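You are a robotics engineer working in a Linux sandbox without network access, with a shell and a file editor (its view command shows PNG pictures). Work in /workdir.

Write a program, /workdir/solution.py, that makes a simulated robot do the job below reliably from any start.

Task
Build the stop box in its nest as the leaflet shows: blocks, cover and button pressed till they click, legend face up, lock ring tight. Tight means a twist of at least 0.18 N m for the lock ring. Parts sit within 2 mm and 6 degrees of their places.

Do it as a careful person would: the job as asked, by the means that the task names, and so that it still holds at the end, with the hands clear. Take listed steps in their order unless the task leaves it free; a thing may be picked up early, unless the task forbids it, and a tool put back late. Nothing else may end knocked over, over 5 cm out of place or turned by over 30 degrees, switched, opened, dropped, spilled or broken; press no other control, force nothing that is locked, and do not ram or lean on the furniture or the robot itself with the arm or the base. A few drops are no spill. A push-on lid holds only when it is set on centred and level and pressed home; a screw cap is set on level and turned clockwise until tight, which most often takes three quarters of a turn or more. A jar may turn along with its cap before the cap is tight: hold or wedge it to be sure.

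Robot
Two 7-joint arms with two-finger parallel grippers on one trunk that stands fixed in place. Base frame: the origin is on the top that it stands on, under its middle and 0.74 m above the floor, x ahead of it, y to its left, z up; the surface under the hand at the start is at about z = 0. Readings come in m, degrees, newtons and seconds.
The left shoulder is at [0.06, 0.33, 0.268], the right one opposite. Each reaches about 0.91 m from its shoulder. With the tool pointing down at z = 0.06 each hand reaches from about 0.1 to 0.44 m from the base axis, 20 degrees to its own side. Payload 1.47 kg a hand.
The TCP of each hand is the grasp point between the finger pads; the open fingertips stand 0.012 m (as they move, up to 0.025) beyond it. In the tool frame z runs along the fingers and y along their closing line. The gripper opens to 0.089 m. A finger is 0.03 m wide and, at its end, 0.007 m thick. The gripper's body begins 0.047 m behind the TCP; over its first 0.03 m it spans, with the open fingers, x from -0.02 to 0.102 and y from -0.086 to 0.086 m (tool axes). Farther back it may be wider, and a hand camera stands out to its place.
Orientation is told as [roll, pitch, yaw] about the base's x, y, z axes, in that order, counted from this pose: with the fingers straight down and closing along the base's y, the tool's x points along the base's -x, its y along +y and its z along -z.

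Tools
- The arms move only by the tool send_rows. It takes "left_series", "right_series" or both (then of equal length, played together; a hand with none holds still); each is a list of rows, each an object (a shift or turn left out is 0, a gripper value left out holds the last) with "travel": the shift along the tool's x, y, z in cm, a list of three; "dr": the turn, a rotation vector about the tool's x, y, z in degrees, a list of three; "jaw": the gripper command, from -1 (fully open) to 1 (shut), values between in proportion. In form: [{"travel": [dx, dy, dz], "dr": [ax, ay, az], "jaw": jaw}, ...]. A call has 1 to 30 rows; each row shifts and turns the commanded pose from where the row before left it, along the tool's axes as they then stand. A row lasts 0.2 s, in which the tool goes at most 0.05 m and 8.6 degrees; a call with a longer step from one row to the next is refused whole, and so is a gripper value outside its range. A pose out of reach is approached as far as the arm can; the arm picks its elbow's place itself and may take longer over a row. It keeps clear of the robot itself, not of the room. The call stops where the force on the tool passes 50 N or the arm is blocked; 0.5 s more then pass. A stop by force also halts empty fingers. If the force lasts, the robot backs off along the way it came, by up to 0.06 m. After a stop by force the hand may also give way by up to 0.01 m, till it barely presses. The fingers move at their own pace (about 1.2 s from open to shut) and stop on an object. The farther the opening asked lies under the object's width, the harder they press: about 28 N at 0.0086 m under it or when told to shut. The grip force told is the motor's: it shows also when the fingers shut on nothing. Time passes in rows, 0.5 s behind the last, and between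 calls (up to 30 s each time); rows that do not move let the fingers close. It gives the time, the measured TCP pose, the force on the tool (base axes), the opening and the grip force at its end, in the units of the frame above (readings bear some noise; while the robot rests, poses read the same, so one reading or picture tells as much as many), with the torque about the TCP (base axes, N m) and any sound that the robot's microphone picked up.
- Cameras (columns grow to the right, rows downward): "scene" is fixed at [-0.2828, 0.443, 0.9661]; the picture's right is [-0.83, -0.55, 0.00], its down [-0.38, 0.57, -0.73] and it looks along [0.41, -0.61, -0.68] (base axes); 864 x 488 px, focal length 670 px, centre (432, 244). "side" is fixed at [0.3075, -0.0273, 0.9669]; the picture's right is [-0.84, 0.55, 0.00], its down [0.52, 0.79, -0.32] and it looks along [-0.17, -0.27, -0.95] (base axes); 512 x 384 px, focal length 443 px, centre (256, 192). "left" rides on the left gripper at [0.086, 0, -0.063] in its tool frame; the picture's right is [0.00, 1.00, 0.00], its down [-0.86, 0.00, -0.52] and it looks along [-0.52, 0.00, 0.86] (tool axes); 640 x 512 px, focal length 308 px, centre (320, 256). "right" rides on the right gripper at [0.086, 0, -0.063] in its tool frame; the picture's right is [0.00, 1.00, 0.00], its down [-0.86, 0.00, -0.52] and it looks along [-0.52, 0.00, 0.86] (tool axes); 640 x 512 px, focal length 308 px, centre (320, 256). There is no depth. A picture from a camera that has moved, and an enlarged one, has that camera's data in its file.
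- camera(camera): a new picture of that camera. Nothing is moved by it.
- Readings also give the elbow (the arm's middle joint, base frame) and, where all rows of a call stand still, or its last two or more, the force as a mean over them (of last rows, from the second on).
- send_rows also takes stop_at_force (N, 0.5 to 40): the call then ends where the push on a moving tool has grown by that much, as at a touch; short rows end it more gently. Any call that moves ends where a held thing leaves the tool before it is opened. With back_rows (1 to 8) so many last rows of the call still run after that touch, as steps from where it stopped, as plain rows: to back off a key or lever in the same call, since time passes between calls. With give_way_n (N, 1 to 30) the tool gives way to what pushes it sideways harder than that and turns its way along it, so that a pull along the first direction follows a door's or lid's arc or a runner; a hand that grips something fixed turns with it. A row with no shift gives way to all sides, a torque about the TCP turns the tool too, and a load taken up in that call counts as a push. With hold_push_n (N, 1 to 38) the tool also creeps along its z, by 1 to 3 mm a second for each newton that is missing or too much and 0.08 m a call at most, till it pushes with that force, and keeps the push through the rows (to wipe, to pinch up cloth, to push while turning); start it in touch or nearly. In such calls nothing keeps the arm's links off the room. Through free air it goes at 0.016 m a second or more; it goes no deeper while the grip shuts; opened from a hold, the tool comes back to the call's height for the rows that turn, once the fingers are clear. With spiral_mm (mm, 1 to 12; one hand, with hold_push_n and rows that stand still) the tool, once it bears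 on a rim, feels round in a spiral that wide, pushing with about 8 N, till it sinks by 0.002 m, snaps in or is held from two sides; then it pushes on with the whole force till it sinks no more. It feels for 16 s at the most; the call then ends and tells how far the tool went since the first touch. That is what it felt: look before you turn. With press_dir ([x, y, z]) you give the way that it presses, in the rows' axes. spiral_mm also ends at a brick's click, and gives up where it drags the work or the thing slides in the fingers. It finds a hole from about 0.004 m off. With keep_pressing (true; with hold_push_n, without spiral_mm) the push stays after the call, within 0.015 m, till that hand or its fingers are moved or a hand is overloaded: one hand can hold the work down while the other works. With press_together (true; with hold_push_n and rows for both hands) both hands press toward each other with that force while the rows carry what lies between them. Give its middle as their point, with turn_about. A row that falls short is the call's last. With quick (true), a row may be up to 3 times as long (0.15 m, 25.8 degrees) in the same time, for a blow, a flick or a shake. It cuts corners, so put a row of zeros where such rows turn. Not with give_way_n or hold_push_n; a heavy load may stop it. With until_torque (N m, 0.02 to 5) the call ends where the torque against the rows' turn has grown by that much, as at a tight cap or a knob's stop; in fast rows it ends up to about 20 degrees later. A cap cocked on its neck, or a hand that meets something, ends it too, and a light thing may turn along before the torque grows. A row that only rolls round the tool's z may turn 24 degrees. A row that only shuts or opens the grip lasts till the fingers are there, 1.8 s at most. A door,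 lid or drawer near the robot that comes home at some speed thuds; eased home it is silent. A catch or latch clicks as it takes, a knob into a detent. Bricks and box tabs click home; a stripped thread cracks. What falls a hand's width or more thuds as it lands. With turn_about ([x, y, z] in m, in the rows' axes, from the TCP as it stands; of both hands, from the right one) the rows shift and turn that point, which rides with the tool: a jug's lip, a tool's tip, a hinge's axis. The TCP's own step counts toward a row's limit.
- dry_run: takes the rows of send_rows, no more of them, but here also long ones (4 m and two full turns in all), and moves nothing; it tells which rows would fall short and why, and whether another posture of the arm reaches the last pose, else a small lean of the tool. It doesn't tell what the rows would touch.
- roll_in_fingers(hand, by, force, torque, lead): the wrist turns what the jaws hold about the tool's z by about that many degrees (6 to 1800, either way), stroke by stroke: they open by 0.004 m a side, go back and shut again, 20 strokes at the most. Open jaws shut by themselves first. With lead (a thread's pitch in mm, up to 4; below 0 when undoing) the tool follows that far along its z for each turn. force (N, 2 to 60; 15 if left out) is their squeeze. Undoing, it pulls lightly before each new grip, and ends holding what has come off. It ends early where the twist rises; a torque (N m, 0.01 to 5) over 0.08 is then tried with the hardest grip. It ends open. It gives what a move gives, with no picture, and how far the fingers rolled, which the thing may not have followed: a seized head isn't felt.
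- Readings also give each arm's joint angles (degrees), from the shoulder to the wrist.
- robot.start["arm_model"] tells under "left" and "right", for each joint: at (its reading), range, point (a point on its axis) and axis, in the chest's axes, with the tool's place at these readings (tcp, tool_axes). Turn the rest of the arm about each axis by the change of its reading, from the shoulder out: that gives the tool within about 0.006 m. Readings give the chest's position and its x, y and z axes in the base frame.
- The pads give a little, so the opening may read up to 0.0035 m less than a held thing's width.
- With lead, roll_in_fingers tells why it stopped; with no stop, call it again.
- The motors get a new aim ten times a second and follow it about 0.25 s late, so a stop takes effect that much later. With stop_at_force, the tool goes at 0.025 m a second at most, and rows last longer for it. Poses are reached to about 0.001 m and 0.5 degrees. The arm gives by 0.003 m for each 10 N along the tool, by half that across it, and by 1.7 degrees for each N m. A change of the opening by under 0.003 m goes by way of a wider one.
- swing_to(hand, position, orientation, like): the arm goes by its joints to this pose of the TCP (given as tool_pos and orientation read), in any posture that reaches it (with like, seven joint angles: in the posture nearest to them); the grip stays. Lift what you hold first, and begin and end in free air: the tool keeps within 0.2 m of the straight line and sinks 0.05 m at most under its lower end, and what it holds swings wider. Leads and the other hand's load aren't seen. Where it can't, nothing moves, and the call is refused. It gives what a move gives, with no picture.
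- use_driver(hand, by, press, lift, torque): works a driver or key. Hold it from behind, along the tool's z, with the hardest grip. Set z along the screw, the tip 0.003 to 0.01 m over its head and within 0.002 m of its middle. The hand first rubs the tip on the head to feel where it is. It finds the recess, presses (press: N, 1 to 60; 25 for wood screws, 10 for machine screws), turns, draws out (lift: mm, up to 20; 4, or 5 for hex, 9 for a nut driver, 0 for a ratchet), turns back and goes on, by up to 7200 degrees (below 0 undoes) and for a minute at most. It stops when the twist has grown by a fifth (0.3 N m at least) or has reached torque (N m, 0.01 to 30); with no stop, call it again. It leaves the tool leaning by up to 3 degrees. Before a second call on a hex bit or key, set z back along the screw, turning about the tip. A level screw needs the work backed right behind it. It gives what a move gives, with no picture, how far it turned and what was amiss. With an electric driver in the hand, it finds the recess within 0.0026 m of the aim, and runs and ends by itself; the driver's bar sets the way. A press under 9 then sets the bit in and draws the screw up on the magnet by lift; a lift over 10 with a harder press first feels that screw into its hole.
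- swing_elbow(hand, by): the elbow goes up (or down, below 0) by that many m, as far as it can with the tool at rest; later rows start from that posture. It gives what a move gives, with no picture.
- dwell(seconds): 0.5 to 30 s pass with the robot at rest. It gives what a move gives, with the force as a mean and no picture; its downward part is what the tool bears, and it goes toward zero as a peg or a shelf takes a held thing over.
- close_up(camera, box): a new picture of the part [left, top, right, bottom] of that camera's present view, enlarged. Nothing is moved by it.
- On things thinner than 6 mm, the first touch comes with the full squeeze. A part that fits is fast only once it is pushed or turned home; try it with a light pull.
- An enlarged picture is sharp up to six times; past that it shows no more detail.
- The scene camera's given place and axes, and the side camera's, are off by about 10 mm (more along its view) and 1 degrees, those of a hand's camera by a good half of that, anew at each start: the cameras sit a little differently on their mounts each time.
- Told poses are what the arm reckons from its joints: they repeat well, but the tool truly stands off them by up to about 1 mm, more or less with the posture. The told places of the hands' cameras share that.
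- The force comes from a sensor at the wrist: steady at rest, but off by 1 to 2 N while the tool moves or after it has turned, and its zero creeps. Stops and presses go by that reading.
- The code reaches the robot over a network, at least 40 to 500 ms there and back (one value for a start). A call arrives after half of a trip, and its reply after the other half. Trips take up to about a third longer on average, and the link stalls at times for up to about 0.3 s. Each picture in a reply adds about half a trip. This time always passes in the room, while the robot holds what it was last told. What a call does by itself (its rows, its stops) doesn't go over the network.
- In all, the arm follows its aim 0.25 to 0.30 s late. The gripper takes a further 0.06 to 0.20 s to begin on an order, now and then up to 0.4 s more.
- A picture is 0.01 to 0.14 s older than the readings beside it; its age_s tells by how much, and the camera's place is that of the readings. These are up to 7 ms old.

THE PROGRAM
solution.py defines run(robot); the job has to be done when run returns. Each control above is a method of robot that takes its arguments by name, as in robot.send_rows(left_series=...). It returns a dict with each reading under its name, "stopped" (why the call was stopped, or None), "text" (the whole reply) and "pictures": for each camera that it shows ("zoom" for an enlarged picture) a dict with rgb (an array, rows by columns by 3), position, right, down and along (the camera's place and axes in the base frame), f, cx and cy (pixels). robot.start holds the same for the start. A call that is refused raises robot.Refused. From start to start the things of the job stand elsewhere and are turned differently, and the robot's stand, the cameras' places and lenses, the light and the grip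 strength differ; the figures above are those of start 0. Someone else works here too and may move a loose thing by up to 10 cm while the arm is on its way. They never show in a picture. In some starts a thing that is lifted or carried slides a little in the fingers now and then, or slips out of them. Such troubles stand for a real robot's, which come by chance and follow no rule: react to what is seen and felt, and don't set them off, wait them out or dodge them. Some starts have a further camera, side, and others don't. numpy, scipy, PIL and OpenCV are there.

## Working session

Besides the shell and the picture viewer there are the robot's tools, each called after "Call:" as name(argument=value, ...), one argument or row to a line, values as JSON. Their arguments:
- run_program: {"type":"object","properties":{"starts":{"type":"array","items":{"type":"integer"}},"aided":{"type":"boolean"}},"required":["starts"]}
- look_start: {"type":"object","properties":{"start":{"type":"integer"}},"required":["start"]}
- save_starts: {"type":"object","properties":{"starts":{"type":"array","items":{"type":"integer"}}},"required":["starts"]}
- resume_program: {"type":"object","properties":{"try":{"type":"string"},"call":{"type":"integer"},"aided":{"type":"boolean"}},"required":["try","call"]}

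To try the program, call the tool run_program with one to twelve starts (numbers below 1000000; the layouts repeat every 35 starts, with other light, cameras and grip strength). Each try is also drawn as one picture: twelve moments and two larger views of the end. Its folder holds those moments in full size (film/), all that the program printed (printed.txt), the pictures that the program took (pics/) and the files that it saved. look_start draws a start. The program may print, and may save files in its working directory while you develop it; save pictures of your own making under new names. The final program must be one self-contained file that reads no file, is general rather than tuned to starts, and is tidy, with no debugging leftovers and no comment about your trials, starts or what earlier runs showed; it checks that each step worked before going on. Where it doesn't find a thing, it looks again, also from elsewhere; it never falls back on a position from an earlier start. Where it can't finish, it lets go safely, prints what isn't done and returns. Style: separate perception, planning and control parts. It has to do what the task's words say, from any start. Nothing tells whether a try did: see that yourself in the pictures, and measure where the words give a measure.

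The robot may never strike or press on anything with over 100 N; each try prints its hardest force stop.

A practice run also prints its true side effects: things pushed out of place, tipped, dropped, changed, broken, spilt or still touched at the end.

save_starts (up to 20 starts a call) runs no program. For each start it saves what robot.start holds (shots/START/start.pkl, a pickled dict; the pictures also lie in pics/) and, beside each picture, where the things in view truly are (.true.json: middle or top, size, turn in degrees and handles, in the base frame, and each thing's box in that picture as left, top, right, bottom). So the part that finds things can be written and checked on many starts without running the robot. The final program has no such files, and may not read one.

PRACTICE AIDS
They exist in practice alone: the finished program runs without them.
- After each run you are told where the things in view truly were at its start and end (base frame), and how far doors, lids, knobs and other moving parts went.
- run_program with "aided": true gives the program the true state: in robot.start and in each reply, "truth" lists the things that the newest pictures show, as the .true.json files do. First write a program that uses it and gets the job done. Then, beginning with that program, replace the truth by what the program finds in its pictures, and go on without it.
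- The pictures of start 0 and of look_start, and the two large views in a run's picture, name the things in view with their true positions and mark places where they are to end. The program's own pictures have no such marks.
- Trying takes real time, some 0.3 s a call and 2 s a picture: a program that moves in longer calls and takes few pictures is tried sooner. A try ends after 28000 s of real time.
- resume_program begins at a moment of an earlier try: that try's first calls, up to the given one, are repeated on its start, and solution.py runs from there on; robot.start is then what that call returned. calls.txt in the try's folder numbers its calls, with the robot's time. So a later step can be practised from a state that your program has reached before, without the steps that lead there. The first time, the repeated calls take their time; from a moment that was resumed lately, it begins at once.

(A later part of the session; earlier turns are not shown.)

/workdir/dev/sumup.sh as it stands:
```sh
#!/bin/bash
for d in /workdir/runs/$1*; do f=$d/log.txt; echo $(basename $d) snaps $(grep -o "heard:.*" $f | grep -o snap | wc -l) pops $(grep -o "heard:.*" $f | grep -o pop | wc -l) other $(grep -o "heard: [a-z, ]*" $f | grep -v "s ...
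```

```bash
cd /workdir; dev/sumup.sh 081; dev/sumup.sh 079; f() { grep -v "option\|marks\|^view\|^thing\|^    \|^fit\|^box\|ASKEW" runs/$1/log.txt | sed -n "/STEP $2/,/STEP $3/p" | cut -c1-150; }; echo; f 081_start295 legend ring; echo; f 081_start304 button xx; echo; f 079_start290 gland cover; echo; f 081_start296 cover legend
```

```text
081_start293 snaps 5 pops 0 other 1 thud | presses 1 | aside 2 | tighten 0.0 0.29 0.0 0
081_start294 snaps 5 pops 0 other | presses 1 | aside 2 | tighten 0.01 0.3 0.01 0
081_start295 snaps 5 pops 0 other 1 thud | presses 1 | aside 2 | tighten 0.02 0.29 0.0 0
081_start296 snaps 5 pops 0 other | presses 1 | aside 1 | tighten 0.0 0.31 0.0 0
081_start297 snaps 5 pops 0 other 1 thud | presses 1 | aside 2 | tighten 0.0 0.28 0.0 0
081_start298 snaps 5 pops 0 other | presses 1 | aside 5 | tighten -0.01 0.3 0.0 0
081_start299 snaps 5 pops 0 other | presses 1 | aside 2 | tighten 0.0 0.26 0.01 0
081_start300 snaps 5 pops 0 other | presses 1 | aside 3 | tighten 0.0 0.29 0.0 0
081_start301 snaps 5 pops 0 other | presses 1 | aside 1 | tighten 0.0 0.28 0.0 0
081_start302 snaps 5 pops 0 other 1 thud | presses 1 | aside 3 | tighten 0.0 0.26 0.0 0
081_start303 snaps 5 pops 0 other | presses 1 | aside 1 | tighten 0.0 0.29 0.0 0
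081_start304 snaps 5 pops 0 other 1 thud | presses 0 | aside 1 | tighten 0.0 0.28 0.0 0
079_start275 snaps 5 pops 0 other 1 thud, thud | presses 1 | aside 5 | tighten 0.0 0.27 0.0 0
079_start282 snaps 5 pops 0 other | presses 1 | aside 2 | tighten 0.0 0.26 0.0 0
079_start283 snaps 5 pops 0 other | presses 1 | aside 1 | tighten 0.0 0.03 0.0 tighten 0.01 0.32 0.0 0
079_start284 snaps 5 pops 0 other 1 thud | presses 1 | aside 2 | tighten 0.01 0.28 -0.01 0
079_start285 snaps 5 pops 0 other 1 thud | presses 1 | aside 2 | tighten 0.01 0.29 0.0 0
079_start286 snaps 5 pops 0 other 1 thud | presses 1 | aside 3 | tighten 0.0 0.28 0.0 0
079_start287 snaps 5 pops 0 other | presses 1 | aside 1 | tighten 0.01 0.31 -0.01 0
079_start288 snaps 5 pops 0 other 1 thud | presses 1 | aside 2 | tighten 0.01 0.25 0.0 0
079_start289 snaps 1 pops 0 other 2 thud | presses 0 | aside 0 | 0
079_start290 snaps 5 pops 0 other | presses 1 | aside 3 | tighten -0.01 0.25 0.0 0
079_start291 snaps 5 pops 0 other | presses 1 | aside 2 | tighten 0.0 0.26 -0.01 0
079_start292 snaps 5 pops 0 other | presses 1 | aside 2 | tighten 0.0 0.27 0.0 0

STEP legend
GRASP legend right [308.51 189.73  16.   -90.03] lean 0 tool [308.51 189.73  34.65  59.97] tilt 0 58 73 True cost -3
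settle legend 0.84 [-1. -2.]
MISHAP the legend is no longer where it was
LEAD legend [308.51 189.73  15.  ]
locate legend 1.91 flat 0.93 [307.39 187.03  20.65] lean 12.3 180.0
GRASP legend right [307.46 187.32  19.23 -89.19] lean 12 tool [305.64 180.24  39.    75.48] tilt 0 58 74 False cost 11
SLIPPED legend
MISHAP the legend slipped out of the fingers
LEAD legend [193.56 159.96  15.  ]
refused 2 [187.3  170.81 150.   -60.  ] [ 77.87  17.81  -0.   106.36  -6.08  61.93 141.01]
refused 1 [187.3  170.81 150.   -60.  ] [ 77.87  17.81  -0.   106.36  -6.08  61.93 141.01]
refused 0 [189.32 167.16 149.24 -24.81] [ 76.98  18.5    0.25 105.23  -4.99  63.91 104.86]
locate legend 1.73 flat 1.60 [157.32 169.28   0.37] lean 0.3 0.0
GRASP legend right [157.71 169.24  -0.   -93.  ] lean 0 tool [157.71 169.24  20.65  72.  ] tilt 0 58 73 True cost -16
refused 2 [157.71 169.24 150.    72.  ] [ 78.92  12.27  -0.   115.1   -0.    52.64   6.92]
refused 1 [157.71 169.24 150.    72.  ] [ 78.92  12.27  -0.   115.1   -0.    52.64   6.92]
refused 0 [157.71 169.24 150.    72.  ] [ 78.92  12.27  -0.   115.1   -0.    52.64   6.92]
refused 2 [157.71 169.24 260.    72.  ] [ 78.92   6.39  -0.   103.97  -0.    69.65   6.92]
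refused 1 [162.57 165.03 260.15  74.24] [ 73.71   4.94   4.45 105.98   0.35  68.03   3.76]
refused 0 [162.57 165.03 260.15  74.24] [ 73.71   4.94   4.45 105.98   0.35  68.03   3.76]
GRASP legend right [157.71 169.24  -0.   -93.  ] lean 0 tool [157.71 169.24  20.65  -3.  ] tilt 0 58 73 True cost -7
settle legend 0.98 [0. 1.]
SLIPPED legend
MISHAP the legend slipped out of the fingers
LEAD legend [158.03 169.55  15.  ]
refused 2 [144.12 145.45 213.05  60.  ] [ 81.06  -1.74  -0.   123.55  -3.7   50.79  23.21]
refused 1 [144.12 145.45 213.05  60.  ] [ 81.06  -1.74  -0.   123.55  -3.7   50.79  23.21]
locate legend 1.93 flat 1.68 [159.03 176.25   0.16] lean 0.6 0.0
GRASP legend right [159.32 176.39  -0.   -95.  ] lean 0 tool [159.32 176.39  20.65 160.  ] tilt 0 58 73 True cost -6
refused 2 [159.32 176.39 260.   160.  ] [ 78.9    7.81  -0.   102.19  -0.    70.01 -81.1 ]
refused 1 [151.66 161.98 256.07 109.92] [ 74.3    1.95   5.55 110.95  -1.1   63.26 -29.55]
refused 0 [147.64 154.04 253.28  84.96] [ 72.    -0.97   8.32 115.32  -1.65  59.88  -3.78]
refused 2 [159.32 176.39 260.   160.  ] [ 78.9    7.81  -0.   102.19  -0.    70.01 -81.1 ]
refused 1 [151.48 161.56 261.16 109.94] [ 74.25   1.7    5.6  110.4   -1.05  64.06 -29.6 ]
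refused 0 [147.43 153.54 260.77  84.97] [ 71.92  -1.35   8.4  114.5   -1.58  61.08  -3.85]
GRASP legend right [159.32 176.39  -0.   -95.  ] lean 0 tool [161.88 183.41  23.84  70.  ] tilt 15 58 74 False cost 13
settle legend 0.97 [0. 0.]
GRASP legend right [159.2  176.65  -0.   -95.  ] lean 0 tool [159.2  176.65  20.65  55.  ] tilt 0 58 73 True cost 0
refused 2 [159.2  176.65 150.    55.  ] [ 78.92  13.6    0.   113.29  -0.    53.13  23.91]
refused 1 [159.2  176.65 150.    55.  ] [ 78.92  13.6    0.   113.29  -0.    53.13  23.91]
refused 0 [160.28 175.02 148.77  58.48] [ 72.91  11.25   6.3  117.74  -2.4   47.46  22.11]
GRASP legend right [159.2  176.65  -0.   -95.  ] lean 0 tool [161.76 183.67  23.84  70.  ] tilt 15 58 74 False cost 13
settle legend 0.98 [0. 0.]
PUT ASIDE [ 336.11   64.36   -0.01 -105.  ] lean 0 True
GRASP legend right [ 336.11   64.36    0.   -105.  ] lean 0 tool [336.11  64.36  20.65  30.  ] tilt 0 58 73 True cost 8
settle legend 0.96 [0. 0.]
SLIPPED legend
MISHAP the legend slipped out of the fingers
LEAD legend [335.44  63.98  15.  ]
locate legend 1.93 flat 1.92 [335.52  63.34   2.04] lean 0.5 0.0
GRASP legend right [ 335.55   63.32    0.   -106.  ] lean 0 tool [335.55  63.32  20.65  29.  ] tilt 0 58 73 True cost 8
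settle legend 0.96 [0. 0.]
insert [0 0] short by 0.4
STEP ring

STEP button
GRASP button right [ 211.63 -250.79    0.      0.  ] lean 0 tool [ 214.84 -248.93   30.87   30.  ] tilt 15 39.6 55.6 False cost 5
settle button 0.96 [-12. -20.]
MISHAP the fingers did not get hold of the button
LEAD button [ 199.73 -271.38   15.  ]
locate button 1.90 flat 1.74 [ 173.8  -324.71   14.63] lean 1.9 0.0
GRASP button right [ 173.55 -324.97    0.      0.  ] lean 0 tool [ 179.97 -321.26   29.33   30.  ] tilt 31 39.6 55.6 False cost 10
settle button 0.96 [-1.  0.]
SLIPPED button
MISHAP the button slipped out of the fingers
LEAD button [ 287.95 -224.5    15.  ]
locate button 0.00 flat 0.00 [ 287.95 -224.5   134.79] lean 0.1 0.0
LEAD button [ 374.93 -291.78   15.  ]
locate button 1.68 flat 1.13 [ 373.85 -292.41   17.4 ] lean 55.1 0.0
GRASP button right [ 366.49 -301.22    9.4    43.51] lean 55 tool [ 377.62 -282.12   37.88   39.11] tilt 15 39.6 55.6 False cost 15
PUT ASIDE [ 368.17 -223.99    0.9    -5.16] lean 0 False
LEAD button [ 368.16 -223.96   15.  ]
locate button 1.87 flat 1.79 [ 368.84 -224.2    14.67] lean 1.0 0.0
GRASP button right [ 368.92 -224.23    0.      0.  ] lean 0 tool [ 368.92 -224.23   32.87   30.  ] tilt 0 39.6 54.6 True cost -16
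settle button 0.98 [-1.  0.]
insert [0 0] short by 2.9
press 2 at 0.5
real time 850

STEP gland
GRASP gland right [ 404.74 -103.05    0.   -126.  ] lean 0 tool [ 399.74 -109.93   34.3  -126.  ] tilt 0 26.2 41.2 True cost 0
settle gland 0.89 [-2.49 -2.39]
MISHAP the fingers did not get hold of the gland
LEAD gland [ 394.89 -113.91   15.  ]
locate gland 0.09 flat 0.09 [ 401.24 -122.65   12.47] lean 88.4 90.0
LEAD gland [367.12 -19.3   11.  ]
locate gland 1.75 flat 1.66 [364.75 -21.66   9.53] lean 0.3 0.0
GRASP gland right [ 376.56  -18.16   -0.   -163.92] lean 0 tool [364.84 -21.54  25.37 106.08] tilt 0 33.8 49.8 False cost 5
settle gland 0.89 [0. 0.]
PUT ASIDE [218.82  42.44  -0.   149.8 ] lean 0 True
GRASP gland right [218.82  42.44   0.   149.8 ] lean 0 tool [211.47  46.72  34.3  -30.2 ] tilt 0 26.2 41.2 True cost -6
settle gland 0.86 [ 1. -1.]
insert [0 0] short by 13.0
press 5 at 0.5
STEP cover

STEP cover
GRASP cover right [ 251.39 -291.48   -0.     66.  ] lean 0 tool [ 263.26 -296.77   25.09  -24.  ] tilt 0 68 84 False cost 1
settle cover 0.0 [0. 0.]
MISHAP the cover is no longer where it was
LEAD cover [ 251.39 -291.48   15.  ]
locate cover 1.56 flat 1.61 [ 343.61 -331.18   34.45] lean 0.9 0.0
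GRASP cover right [ 343.71 -331.06    0.     65.23] lean 0 tool [ 343.71 -331.06   31.89   65.23] tilt 0 68 83 True cost -11
settle cover 0.87 [-1.  0.]
insert [0 0] short by 0.9
STEP legend
```

Call:
run_program(
  starts=[305,306,307,308,309,310,311,312,313,314,315,316],
)

```text
start 305: the program ran to its end; ended at 897 s after 660 calls; force stops 0; side effects: none; picture: runs/082_start305/film.png
truly, at the start (base frame, m): cable gland middle [0.457, -0.148, 0.01], turned -174.0 degrees; legend plate middle [0.358, -0.06, 0.018], turned -90.0 degrees; stop box cover middle [0.212, -0.294, 0.031], turned -63.0 degrees; lock ring middle [0.2, -0.566, 0.005], turned -22.0 degrees; mushroom button middle [0.381, -0.486, 0.014], turned -75.0 degrees; red contact block middle [0.252, -0.138, 0.022], turned 71.0 degrees; green contact block middle [0.408, -0.313, 0.022], turned -106.0 degrees; red contact block middle [0.303, -0.224, 0.022], turned 77.0 degrees; stop box base middle [0.333, -0.365, 0.021], turned -90.0 degrees; worn brake disc middle [0.283, 0.09, 0.008], turned -80.0 degrees; leaflet middle [0.603, -0.307, 0.133], turned -90.0 degrees; joint cover middle [0.323, 0.225, 0.083], turned -90.0 degrees; safety goggles middle [0.518, -0.88, 0.257], turned -80.0 degrees
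truly, at the end (base frame, m): cable gland middle [0.333, -0.41, 0.025], turned -91.0 degrees; legend plate middle [0.333, -0.365, 0.064], turned -91.0 degrees; stop box cover middle [0.333, -0.365, 0.06], turned -91.0 degrees; lock ring middle [0.333, -0.365, 0.07], turned -16.0 degrees; mushroom button middle [0.333, -0.365, 0.093], turned 12.0 degrees; red contact block middle [0.333, -0.381, 0.032], turned -91.0 degrees; green contact block middle [0.333, -0.365, 0.032], turned 89.0 degrees; red contact block middle [0.333, -0.349, 0.032], turned -91.0 degrees; stop box base middle [0.333, -0.365, 0.021], turned -91.0 degrees; leaflet middle [0.603, -0.307, 0.133], turned -90.0 degrees; joint cover middle [0.323, 0.225, 0.083], turned -90.0 degrees
Trying again: the legend did not go in.
Trying again: the button is no longer where it was.
Built: 5 parts clicked home, and the lock ring took 0.32 N m.

start 306: the program ran to its end; ended at 536 s after 434 calls; force stops 0; side effects: none; picture: runs/082_start306/film.png
truly, at the start (base frame, m): cable gland middle [0.211, -0.408, 0.01], turned -129.0 degrees; legend plate middle [0.358, -0.06, 0.018], turned -90.0 degrees; stop box cover middle [0.144, -0.527, 0.031], turned 31.0 degrees; lock ring middle [0.431, -0.455, 0.005], turned -128.0 degrees; mushroom button middle [0.331, -0.511, 0.014], turned 143.0 degrees; red contact block middle [0.372, -0.241, 0.022], turned -143.0 degrees; green contact block middle [0.198, -0.028, 0.022], turned 44.0 degrees; red contact block middle [0.223, 0.023, 0.022], turned -80.0 degrees; leaflet middle [0.606, -0.261, 0.133], turned -85.0 degrees; worn brake disc middle [0.283, 0.09, 0.008], turned -80.0 degrees; joint cover middle [0.323, 0.225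, 0.083], turned -90.0 degrees; stop box base middle [0.333, -0.365, 0.021], turned -90.0 degrees; safety goggles middle [0.518, -0.88, 0.257], turned -80.0 degrees; leaflet middle [0.622, 0.295, 0.133], turned -90.0 degrees
truly, at the end (base frame, m): cable gland middle [0.333, -0.41, 0.025], turned -91.0 degrees; legend plate middle [0.333, -0.365, 0.064], turned -91.0 degrees; stop box cover middle [0.333, -0.365, 0.06], turned 179.0 degrees; lock ring middle [0.333, -0.365, 0.07], turned -119.0 degrees; mushroom button middle [0.333, -0.365, 0.093], turned 155.0 degrees; red contact block middle [0.333, -0.349, 0.032], turned 90.0 degrees; green contact block middle [0.333, -0.365, 0.032], turned -91.0 degrees; red contact block middle [0.333, -0.381, 0.032], turned 90.0 degrees; stop box base middle [0.333, -0.365, 0.021], turned -91.0 degrees; leaflet middle [0.606, -0.261, 0.133], turned -85.0 degrees; joint cover middle [0.323, 0.225, 0.083], turned -90.0 degrees
Built: 5 parts clicked home, and the lock ring took 0.26 N m.

start 307: the program ran to its end; ended at 673 s after 539 calls; force stops 0; side effects: none; picture: runs/082_start307/film.png
truly, at the start (base frame, m): cable gland middle [0.352, -0.132, 0.01], turned 5.0 degrees; legend plate middle [0.258, 0.14, 0.018], turned -90.0 degrees; stop box cover middle [0.084, -0.166, 0.031], turned -146.0 degrees; lock ring middle [0.342, -0.207, 0.005], turned -93.0 degrees; mushroom button middle [0.28, -0.065, 0.014], turned -7.0 degrees; red contact block middle [0.342, -0.063, 0.022], turned 30.0 degrees; green contact block middle [0.103, 0.005, 0.022], turned 18.0 degrees; red contact block middle [-0.019, 0.169, 0.022], turned -12.0 degrees; safety goggles middle [0.418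, -0.68, 0.257], turned -80.0 degrees; leaflet middle [0.523, -0.019, 0.133], turned -93.0 degrees; stop box base middle [0.233, -0.165, 0.021], turned -90.0 degrees; top tool cabinet drawer middle [0.316, -0.83, 0.123], slid to 0.0 (shut 0.0, open 0.375)
truly, at the end (base frame, m): cable gland middle [0.232, -0.21, 0.025], turned -91.0 degrees; legend plate middle [0.233, -0.165, 0.064], turned -91.0 degrees; stop box cover middle [0.233, -0.165, 0.06], turned 179.0 degrees; lock ring middle [0.233, -0.165, 0.07], turned -24.0 degrees; mushroom button middle [0.233, -0.165, 0.093], turned -35.0 degrees; red contact block middle [0.233, -0.149, 0.032], turned 90.0 degrees; green contact block middle [0.233, -0.165, 0.032], turned -91.0 degrees; red contact block middle [0.233, -0.181, 0.032], turned 89.0 degrees; stop box base middle [0.233, -0.165, 0.021], turned -91.0 degrees; joint cover middle [0.223, 0.425, 0.083], turned -90.0 degrees; leaflet middle [0.523, -0.019, 0.133], turned -93.0 degrees; leaflet middle [0.522, 0.495, 0.133], turned -90.0 degrees
truly, parts that move: top tool cabinet drawer slides from 0 (shut) to 375 (open) mm: 0 at the start, 0 to 0 on the way, 0 at the end
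Trying again: the gland is not seen on its seat.
Built: 5 parts clicked home, and the lock ring took 0.26 N m.

start 308: the program ran to its end; ended at 712 s after 592 calls; force stops 0; side effects: none; picture: runs/082_start308/film.png
truly, at the start (base frame, m): cable gland middle [0.236, -0.295, 0.01], turned 114.0 degrees; legend plate middle [0.358, -0.06, 0.018], turned -90.0 degrees; stop box cover middle [0.317, -0.542, 0.031], turned -132.0 degrees; lock ring middle [0.475, -0.531, 0.005], turned -128.0 degrees; mushroom button middle [0.416, -0.452, 0.014], turned 77.0 degrees; red contact block middle [0.187, -0.281, 0.022], turned -172.0 degrees; green contact block middle [0.454, -0.228, 0.022], turned 75.0 degrees; red contact block middle [0.164, -0.213, 0.022], turned -88.0 degrees; stop box base middle [0.333, -0.365, 0.021], turned -90.0 degrees; leaflet middle [0.611, -0.247, 0.133], turned -96.0 degrees; joint cover middle [0.323, 0.225, 0.083], turned -90.0 degrees; worn brake disc middle [0.283, 0.09, 0.008], turned -80.0 degrees; leaflet middle [0.622, 0.295, 0.133], turned -90.0 degrees
truly, at the end (base frame, m): cable gland middle [0.332, -0.41, 0.025], turned -91.0 degrees; legend plate middle [0.333, -0.365, 0.064], turned -91.0 degrees; stop box cover middle [0.333, -0.365, 0.06], turned 179.0 degrees; lock ring middle [0.333, -0.365, 0.07], turned -107.0 degrees; mushroom button middle [0.333, -0.365, 0.093], turned 102.0 degrees; red contact block middle [0.333, -0.349, 0.032], turned 90.0 degrees; green contact block middle [0.333, -0.365, 0.032], turned -90.0 degrees; red contact block middle [0.333, -0.381, 0.032], turned 90.0 degrees; stop box base middle [0.333, -0.365, 0.021], turned -91.0 degrees; leaflet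 middle [0.611, -0.247, 0.133], turned -96.0 degrees; joint cover middle [0.323, 0.225, 0.083], turned -90.0 degrees
Trying again: the gland does not sit in the fingers as it should.
Built: 5 parts clicked home, and the lock ring took 0.27 N m.

start 309: the program ran to its end; ended at 558 s after 478 calls; force stops 0; side effects: none; picture: runs/082_start309/film.png
truly, at the start (base frame, m): cable gland middle [0.324, -0.158, 0.01], turned 41.0 degrees; legend plate middle [0.358, -0.06, 0.018], turned -90.0 degrees; stop box cover middle [0.24, -0.252, 0.031], turned 94.0 degrees; lock ring middle [0.303, -0.556, 0.005], turned -167.0 degrees; mushroom button middle [0.208, -0.511, 0.014], turned -136.0 degrees; red contact block middle [0.403, -0.275, 0.022], turned -97.0 degrees; green contact block middle [0.139, -0.103, 0.022], turned 110.0 degrees; red contact block middle [0.398, -0.21, 0.022], turned 171.0 degrees; leaflet middle [0.577, -0.39, 0.133], turned -99.0 degrees; stop box base middle [0.333, -0.365, 0.021], turned -90.0 degrees; worn brake disc middle [0.283, 0.09, 0.008], turned -80.0 degrees; joint cover middle [0.323, 0.225, 0.083], turned -90.0 degrees; leaflet middle [0.622, 0.295, 0.133], turned -90.0 degrees; safety goggles middle [0.518, -0.88, 0.257], turned -80.0 degrees
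truly, at the end (base frame, m): cable gland middle [0.332, -0.41, 0.025], turned -91.0 degrees; legend plate middle [0.333, -0.365, 0.064], turned -91.0 degrees; stop box cover middle [0.333, -0.365, 0.06], turned 89.0 degrees; lock ring middle [0.333, -0.365, 0.07], turned -145.0 degrees; mushroom button middle [0.333, -0.365, 0.093], turned -92.0 degrees; red contact block middle [0.333, -0.349, 0.032], turned 89.0 degrees; green contact block middle [0.333, -0.365, 0.032], turned 89.0 degrees; red contact block middle [0.333, -0.381, 0.032], turned -90.0 degrees; stop box base middle [0.333, -0.365, 0.021], turned -91.0 degrees; leaflet middle [0.577, -0.39, 0.133], turned -99.0 degrees; joint cover middle [0.323, 0.225, 0.083], turned -90.0 degrees
Trying again: the red block slipped out of the fingers.
Built: 5 parts clicked home, and the lock ring took 0.27 N m.

start 310: the program ran to its end; ended at 772 s after 568 calls; force stops 0; side effects: none; picture: runs/082_start310/film.png
truly, at the start (base frame, m): cable gland middle [0.286, -0.21, 0.01], turned -60.0 degrees; legend plate middle [0.258, -0.06, 0.018], turned -90.0 degrees; stop box cover middle [0.188, -0.518, 0.031], turned -105.0 degrees; lock ring middle [0.329, -0.456, 0.005], turned -134.0 degrees; mushroom button middle [0.164, -0.247, 0.014], turned 138.0 degrees; red contact block middle [0.076, -0.161, 0.022], turned 153.0 degrees; green contact block middle [0.404, -0.089, 0.022], turned 158.0 degrees; red contact block middle [0.218, -0.149, 0.022], turned 54.0 degrees; leaflet middle [0.501, -0.393, 0.133], turned -97.0 degrees; stop box base middle [0.233, -0.365, 0.021], turned -90.0 degrees; worn brake disc middle [0.183, 0.09, 0.008], turned -80.0 degrees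; joint cover middle [0.223, 0.225, 0.083], turned -90.0 degrees; leaflet middle [0.522, 0.295, 0.133], turned -90.0 degrees
truly, at the end (base frame, m): cable gland middle [0.233, -0.41, 0.025], turned -90.0 degrees; legend plate middle [0.233, -0.365, 0.064], turned -92.0 degrees; stop box cover middle [0.233, -0.365, 0.06], turned -90.0 degrees; lock ring middle [0.233, -0.365, 0.07], turned 10.0 degrees; mushroom button middle [0.233, -0.366, 0.093], turned -34.0 degrees; red contact block middle [0.233, -0.349, 0.032], turned 89.0 degrees; green contact block middle [0.233, -0.365, 0.032], turned 89.0 degrees; red contact block middle [0.233, -0.381, 0.032], turned -91.0 degrees; stop box base middle [0.233, -0.365, 0.021], turned -90.0 degrees; leaflet middle [0.501, -0.393, 0.133], turned -97.0 degrees; joint cover middle [0.223, 0.225, 0.083], turned -90.0 degrees; leaflet middle [0.522, 0.295, 0.133], turned -90.0 degrees
Trying again: the button slipped out of the fingers.
Built: 5 parts clicked home, and the lock ring took 0.26 N m.

start 311: the program ran to its end; ended at 673 s after 489 calls; force stops 0; side effects: none; picture: runs/082_start311/film.png
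truly, at the start (base frame, m): cable gland middle [0.175, -0.001, 0.01], turned 119.0 degrees; legend plate middle [0.258, 0.14, 0.018], turned -90.0 degrees; stop box cover middle [0.096, -0.211, 0.031], turned -41.0 degrees; lock ring middle [0.198, -0.063, 0.005], turned 64.0 degrees; mushroom button middle [0.187, -0.354, 0.014], turned 144.0 degrees; red contact block middle [0.248, 0.213, 0.022], turned 0.0 degrees; green contact block middle [0.054, 0.136, 0.022], turned 77.0 degrees; red contact block middle [0.275, -0.089, 0.022], turned -30.0 degrees; safety goggles middle [0.418, -0.68, 0.257], turned -80.0 degrees; leaflet middle [0.489, -0.091, 0.133], turned -98.0 degrees; top tool cabinet drawer middle [0.316, -0.83, 0.123], slid to 0.0 (shut 0.0, open 0.375); stop box base middle [0.233, -0.165, 0.021], turned -90.0 degrees; second tool cabinet drawer middle [0.316, -0.83, 0.015], slid to 0.0 (shut 0.0, open 0.375)
truly, at the end (base frame, m): cable gland middle [0.232, -0.21, 0.025], turned -91.0 degrees; legend plate middle [0.233, -0.165, 0.064], turned -92.0 degrees; stop box cover middle [0.233, -0.165, 0.06], turned -91.0 degrees; lock ring middle [0.233, -0.165, 0.07], turned 26.0 degrees; mushroom button middle [0.233, -0.165, 0.093], turned -156.0 degrees; red contact block middle [0.233, -0.181, 0.032], turned -91.0 degrees; green contact block middle [0.233, -0.165, 0.032], turned 89.0 degrees; red contact block middle [0.233, -0.149, 0.032], turned 89.0 degrees; stop box base middle [0.233, -0.165, 0.021], turned -91.0 degrees; joint cover middle [0.223, 0.425, 0.083], turned -90.0 degrees; leaflet middle [0.489, -0.091, 0.133], turned -98.0 degrees; leaflet middle [0.522, 0.495, 0.133], turned -90.0 degrees
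truly, parts that move: top tool cabinet drawer slides from 0 (shut) to 375 (open) mm: 0 at the start, 0 to 0 on the way, 0 at the end; second tool cabinet drawer slides from 0 (shut) to 375 (open) mm: 0 at the start, 0 to 0 on the way, 0 at the end
Built: 5 parts clicked home, and the lock ring took 0.27 N m.

start 312: the program ran to its end; ended at 552 s after 470 calls; force stops 0; side effects: none; picture: runs/082_start312/film.png
truly, at the start (base frame, m): cable gland middle [0.196, -0.306, 0.01], turned -58.0 degrees; legend plate middle [0.358, -0.06, 0.018], turned -90.0 degrees; stop box cover middle [0.233, -0.51, 0.031], turned 2.0 degrees; lock ring middle [0.266, -0.153, 0.005], turned 84.0 degrees; mushroom button middle [0.342, -0.254, 0.014], turned -108.0 degrees; red contact block middle [0.264, -0.055, 0.022], turned -65.0 degrees; green contact block middle [0.351, -0.12, 0.022], turned 45.0 degrees; red contact block middle [0.437, -0.392, 0.022], turned 29.0 degrees; leaflet middle [0.568, -0.201, 0.133], turned -90.0 degrees; worn brake disc middle [0.283, 0.09, 0.008], turned -80.0 degrees; stop box base middle [0.333, -0.365, 0.021], turned -90.0 degrees; safety goggles middle [0.518, -0.88, 0.257], turned -80.0 degrees; leaflet middle [0.622, 0.295, 0.133], turned -90.0 degrees
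truly, at the end (base frame, m): cable gland middle [0.333, -0.41, 0.025], turned -91.0 degrees; legend plate middle [0.333, -0.365, 0.064], turned -91.0 degrees; stop box cover middle [0.333, -0.365, 0.06], turned 89.0 degrees; lock ring middle [0.333, -0.365, 0.07], turned 29.0 degrees; mushroom button middle [0.333, -0.365, 0.093], turned -153.0 degrees; red contact block middle [0.333, -0.349, 0.032], turned 89.0 degrees; green contact block middle [0.333, -0.365, 0.032], turned -90.0 degrees; red contact block middle [0.333, -0.381, 0.032], turned 90.0 degrees; stop box base middle [0.333, -0.365, 0.021], turned -91.0 degrees; leaflet middle [0.568, -0.201, 0.133], turned -90.0 degrees
Built: 5 parts clicked home, and the lock ring took 0.30 N m.

start 313: the program ran to its end; ended at 627 s after 589 calls; force stops 0; side effects: none; picture: runs/082_start313/film.png
truly, at the start (base frame, m): cable gland middle [0.472, -0.423, 0.01], turned 76.0 degrees; legend plate middle [0.358, -0.06, 0.018], turned -90.0 degrees; stop box cover middle [0.373, -0.515, 0.031], turned -145.0 degrees; lock ring middle [0.196, -0.293, 0.005], turned -33.0 degrees; mushroom button middle [0.378, -0.276, 0.014], turned -73.0 degrees; red contact block middle [0.268, -0.275, 0.022], turned 135.0 degrees; green contact block middle [0.123, -0.239, 0.022], turned -2.0 degrees; red contact block middle [0.32, -0.123, 0.022], turned 33.0 degrees; worn brake disc middle [0.283, 0.09, 0.008], turned -80.0 degrees; stop box base middle [0.333, -0.365, 0.021], turned -90.0 degrees; joint cover middle [0.323, 0.225, 0.083], turned -90.0 degrees; safety goggles middle [0.518, -0.88, 0.257], turned -80.0 degrees; leaflet middle [0.622, -0.315, 0.133], turned -90.0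 degrees
truly, at the end (base frame, m): cable gland middle [0.333, -0.41, 0.025], turned -91.0 degrees; legend plate middle [0.333, -0.365, 0.064], turned -91.0 degrees; stop box cover middle [0.333, -0.365, 0.06], turned -91.0 degrees; lock ring middle [0.333, -0.365, 0.07], turned -67.0 degrees; mushroom button middle [0.333, -0.365, 0.093], turned -164.0 degrees; red contact block middle [0.333, -0.349, 0.032], turned 90.0 degrees; green contact block middle [0.333, -0.365, 0.032], turned -91.0 degrees; red contact block middle [0.333, -0.381, 0.032], turned -91.0 degrees; stop box base middle [0.333, -0.365, 0.021], turned -91.0 degrees; leaflet middle [0.622, -0.315, 0.133], turned -90.0 degrees; joint cover middle [0.323, 0.225, 0.083], turned -90.0 degrees
Trying again: the cover slipped out of the fingers.
Trying again: the ring slipped out of the fingers.
Built: 5 parts clicked home, and the lock ring took 0.31 N m.

start 314: the program ran to its end; ended at 929 s after 836 calls; force stops 0; side effects: none; picture: runs/082_start314/film.png
truly, at the start (base frame, m): cable gland middle [0.181, -0.147, 0.01], turned -2.0 degrees; legend plate middle [0.358, -0.06, 0.018], turned -90.0 degrees; stop box cover middle [0.359, -0.221, 0.031], turned -141.0 degrees; lock ring middle [0.234, -0.507, 0.005], turned 79.0 degrees; mushroom button middle [0.412, -0.398, 0.014], turned -34.0 degrees; red contact block middle [0.268, -0.093, 0.022], turned -119.0 degrees; green contact block middle [0.183, -0.335, 0.022], turned 94.0 degrees; red contact block middle [0.471, -0.183, 0.022], turned -162.0 degrees; worn brake disc middle [0.283, 0.09, 0.008], turned -80.0 degrees; joint cover middle [0.323, 0.225, 0.083], turned -90.0 degrees; stop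 box base middle [0.333, -0.365, 0.021], turned -90.0 degrees; leaflet middle [0.616, -0.273, 0.133], turned -94.0 degrees; safety goggles middle [0.518, -0.88, 0.257], turned -80.0 degrees; leaflet middle [0.622, 0.295, 0.133], turned -90.0 degrees
truly, at the end (base frame, m): cable gland middle [0.333, -0.409, 0.025], turned -90.0 degrees; legend plate middle [0.333, -0.365, 0.064], turned -90.0 degrees; stop box cover middle [0.333, -0.365, 0.06], turned 180.0 degrees; lock ring middle [0.333, -0.365, 0.07], turned 119.0 degrees; mushroom button middle [0.333, -0.365, 0.093], turned 78.0 degrees; red contact block middle [0.333, -0.381, 0.032], turned 89.0 degrees; green contact block middle [0.333, -0.365, 0.032], turned -90.0 degrees; red contact block middle [0.333, -0.349, 0.032], turned -90.0 degrees; stop box base middle [0.333, -0.365, 0.021], turned -90.0 degrees; leaflet middle [0.616, -0.273, 0.133], turned -94.0 degrees; joint cover middle [0.323, 0.225, 0.083], turned -90.0 degrees
Trying again: the red block slipped out of the fingers.
Trying again: the red block slipped out of the fingers.
Trying again: the red block slipped out of the fingers.
Trying again: the ring slipped out of the fingers.
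Trying again: the button slipped out of the fingers.
Built: 5 parts clicked home, and the lock ring took 0.27 N m.

start 315: the program ran to its end; ended at 674 s after 482 calls; force stops 0; side effects: none; picture: runs/082_start315/film.png
truly, at the start (base frame, m): cable gland middle [0.176, -0.045, 0.01], turned -157.0 degrees; legend plate middle [0.308, -0.06, 0.018], turned -90.0 degrees; stop box cover middle [0.198, -0.572, 0.031], turned 65.0 degrees; lock ring middle [0.346, -0.152, 0.005], turned 32.0 degrees; mushroom button middle [0.166, -0.233, 0.014], turned 140.0 degrees; red contact block middle [0.219, -0.1, 0.022], turned 74.0 degrees; green contact block middle [0.384, -0.247, 0.022], turned 71.0 degrees; red contact block middle [0.422, -0.38, 0.022], turned -62.0 degrees; leaflet middle [0.571, -0.2, 0.133], turned -89.0 degrees; joint cover middle [0.273, 0.225, 0.083], turned -90.0 degrees; worn brake disc middle [0.233, 0.09, 0.008], turned -80.0 degrees; stop box base middle [0.283, -0.365, 0.021], turned -90.0 degrees; safety goggles middle [0.468, -0.88, 0.257], turned -80.0 degrees; leaflet middle [0.572, 0.295, 0.133], turned -90.0 degrees
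truly, at the end (base frame, m): cable gland middle [0.283, -0.409, 0.025], turned -90.0 degrees; legend plate middle [0.283, -0.365, 0.064], turned -90.0 degrees; stop box cover middle [0.283, -0.365, 0.06], turned 0.0 degrees; lock ring middle [0.283, -0.365, 0.07], turned -24.0 degrees; mushroom button middle [0.282, -0.365, 0.093], turned 81.0 degrees; red contact block middle [0.283, -0.381, 0.032], turned -90.0 degrees; green contact block middle [0.283, -0.365, 0.032], turned -90.0 degrees; red contact block middle [0.283, -0.349, 0.032], turned -90.0 degrees; stop box base middle [0.283, -0.365, 0.021], turned -90.0 degrees; leaflet middle [0.571, -0.2, 0.133], turned -89.0 degrees; joint cover middle [0.273, 0.225, 0.083], turned -90.0 degrees
Trying again: the ring is no longer where it was.
Built: 5 parts clicked home, and the lock ring took 0.27 N m.

start 316: the program ran to its end; ended at 1160 s after 658 calls; force stops 0; side effects: none; picture: runs/082_start316/film.png
truly, at the start (base frame, m): cable gland middle [0.394, -0.199, 0.01], turned 141.0 degrees; legend plate middle [0.358, -0.06, 0.018], turned -90.0 degrees; stop box cover middle [0.512, -0.597, 0.031], turned 149.0 degrees; lock ring middle [0.379, -0.465, 0.005], turned 45.0 degrees; mushroom button middle [0.315, -0.474, 0.014], turned -68.0 degrees; red contact block middle [0.16, 0.024, 0.022], turned 80.0 degrees; green contact block middle [0.203, -0.336, 0.022], turned -154.0 degrees; red contact block middle [0.288, -0.219, 0.022], turned 52.0 degrees; leaflet middle [0.562, -0.284, 0.133], turned -80.0 degrees; worn brake disc middle [0.283, 0.09, 0.008], turned -80.0 degrees; joint cover middle [0.323, 0.225, 0.083], turned -90.0 degrees; stop box base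 middle [0.333, -0.365, 0.021], turned -90.0 degrees; leaflet middle [0.622, 0.295, 0.133], turned -90.0 degrees
truly, at the end (base frame, m): cable gland middle [0.333, -0.41, 0.025], turned -91.0 degrees; legend plate middle [0.333, -0.365, 0.064], turned -91.0 degrees; stop box cover middle [0.333, -0.365, 0.06], turned 179.0 degrees; lock ring middle [0.333, -0.365, 0.07], turned -8.0 degrees; mushroom button middle [0.333, -0.365, 0.093], turned 8.0 degrees; red contact block middle [0.333, -0.381, 0.032], turned -91.0 degrees; green contact block middle [0.333, -0.365, 0.032], turned 90.0 degrees; red contact block middle [0.333, -0.349, 0.032], turned -90.0 degrees; stop box base middle [0.333, -0.365, 0.021], turned -91.0 degrees; leaflet middle [0.562, -0.284, 0.133], turned -80.0 degrees; joint cover middle [0.323, 0.225, 0.083], turned -90.0 degrees
Trying again: the fingers did not get hold of the gland.
Trying again: the fingers did not get hold of the cover.
Built: 5 parts clicked home, and the lock ring took 0.27 N m.
```

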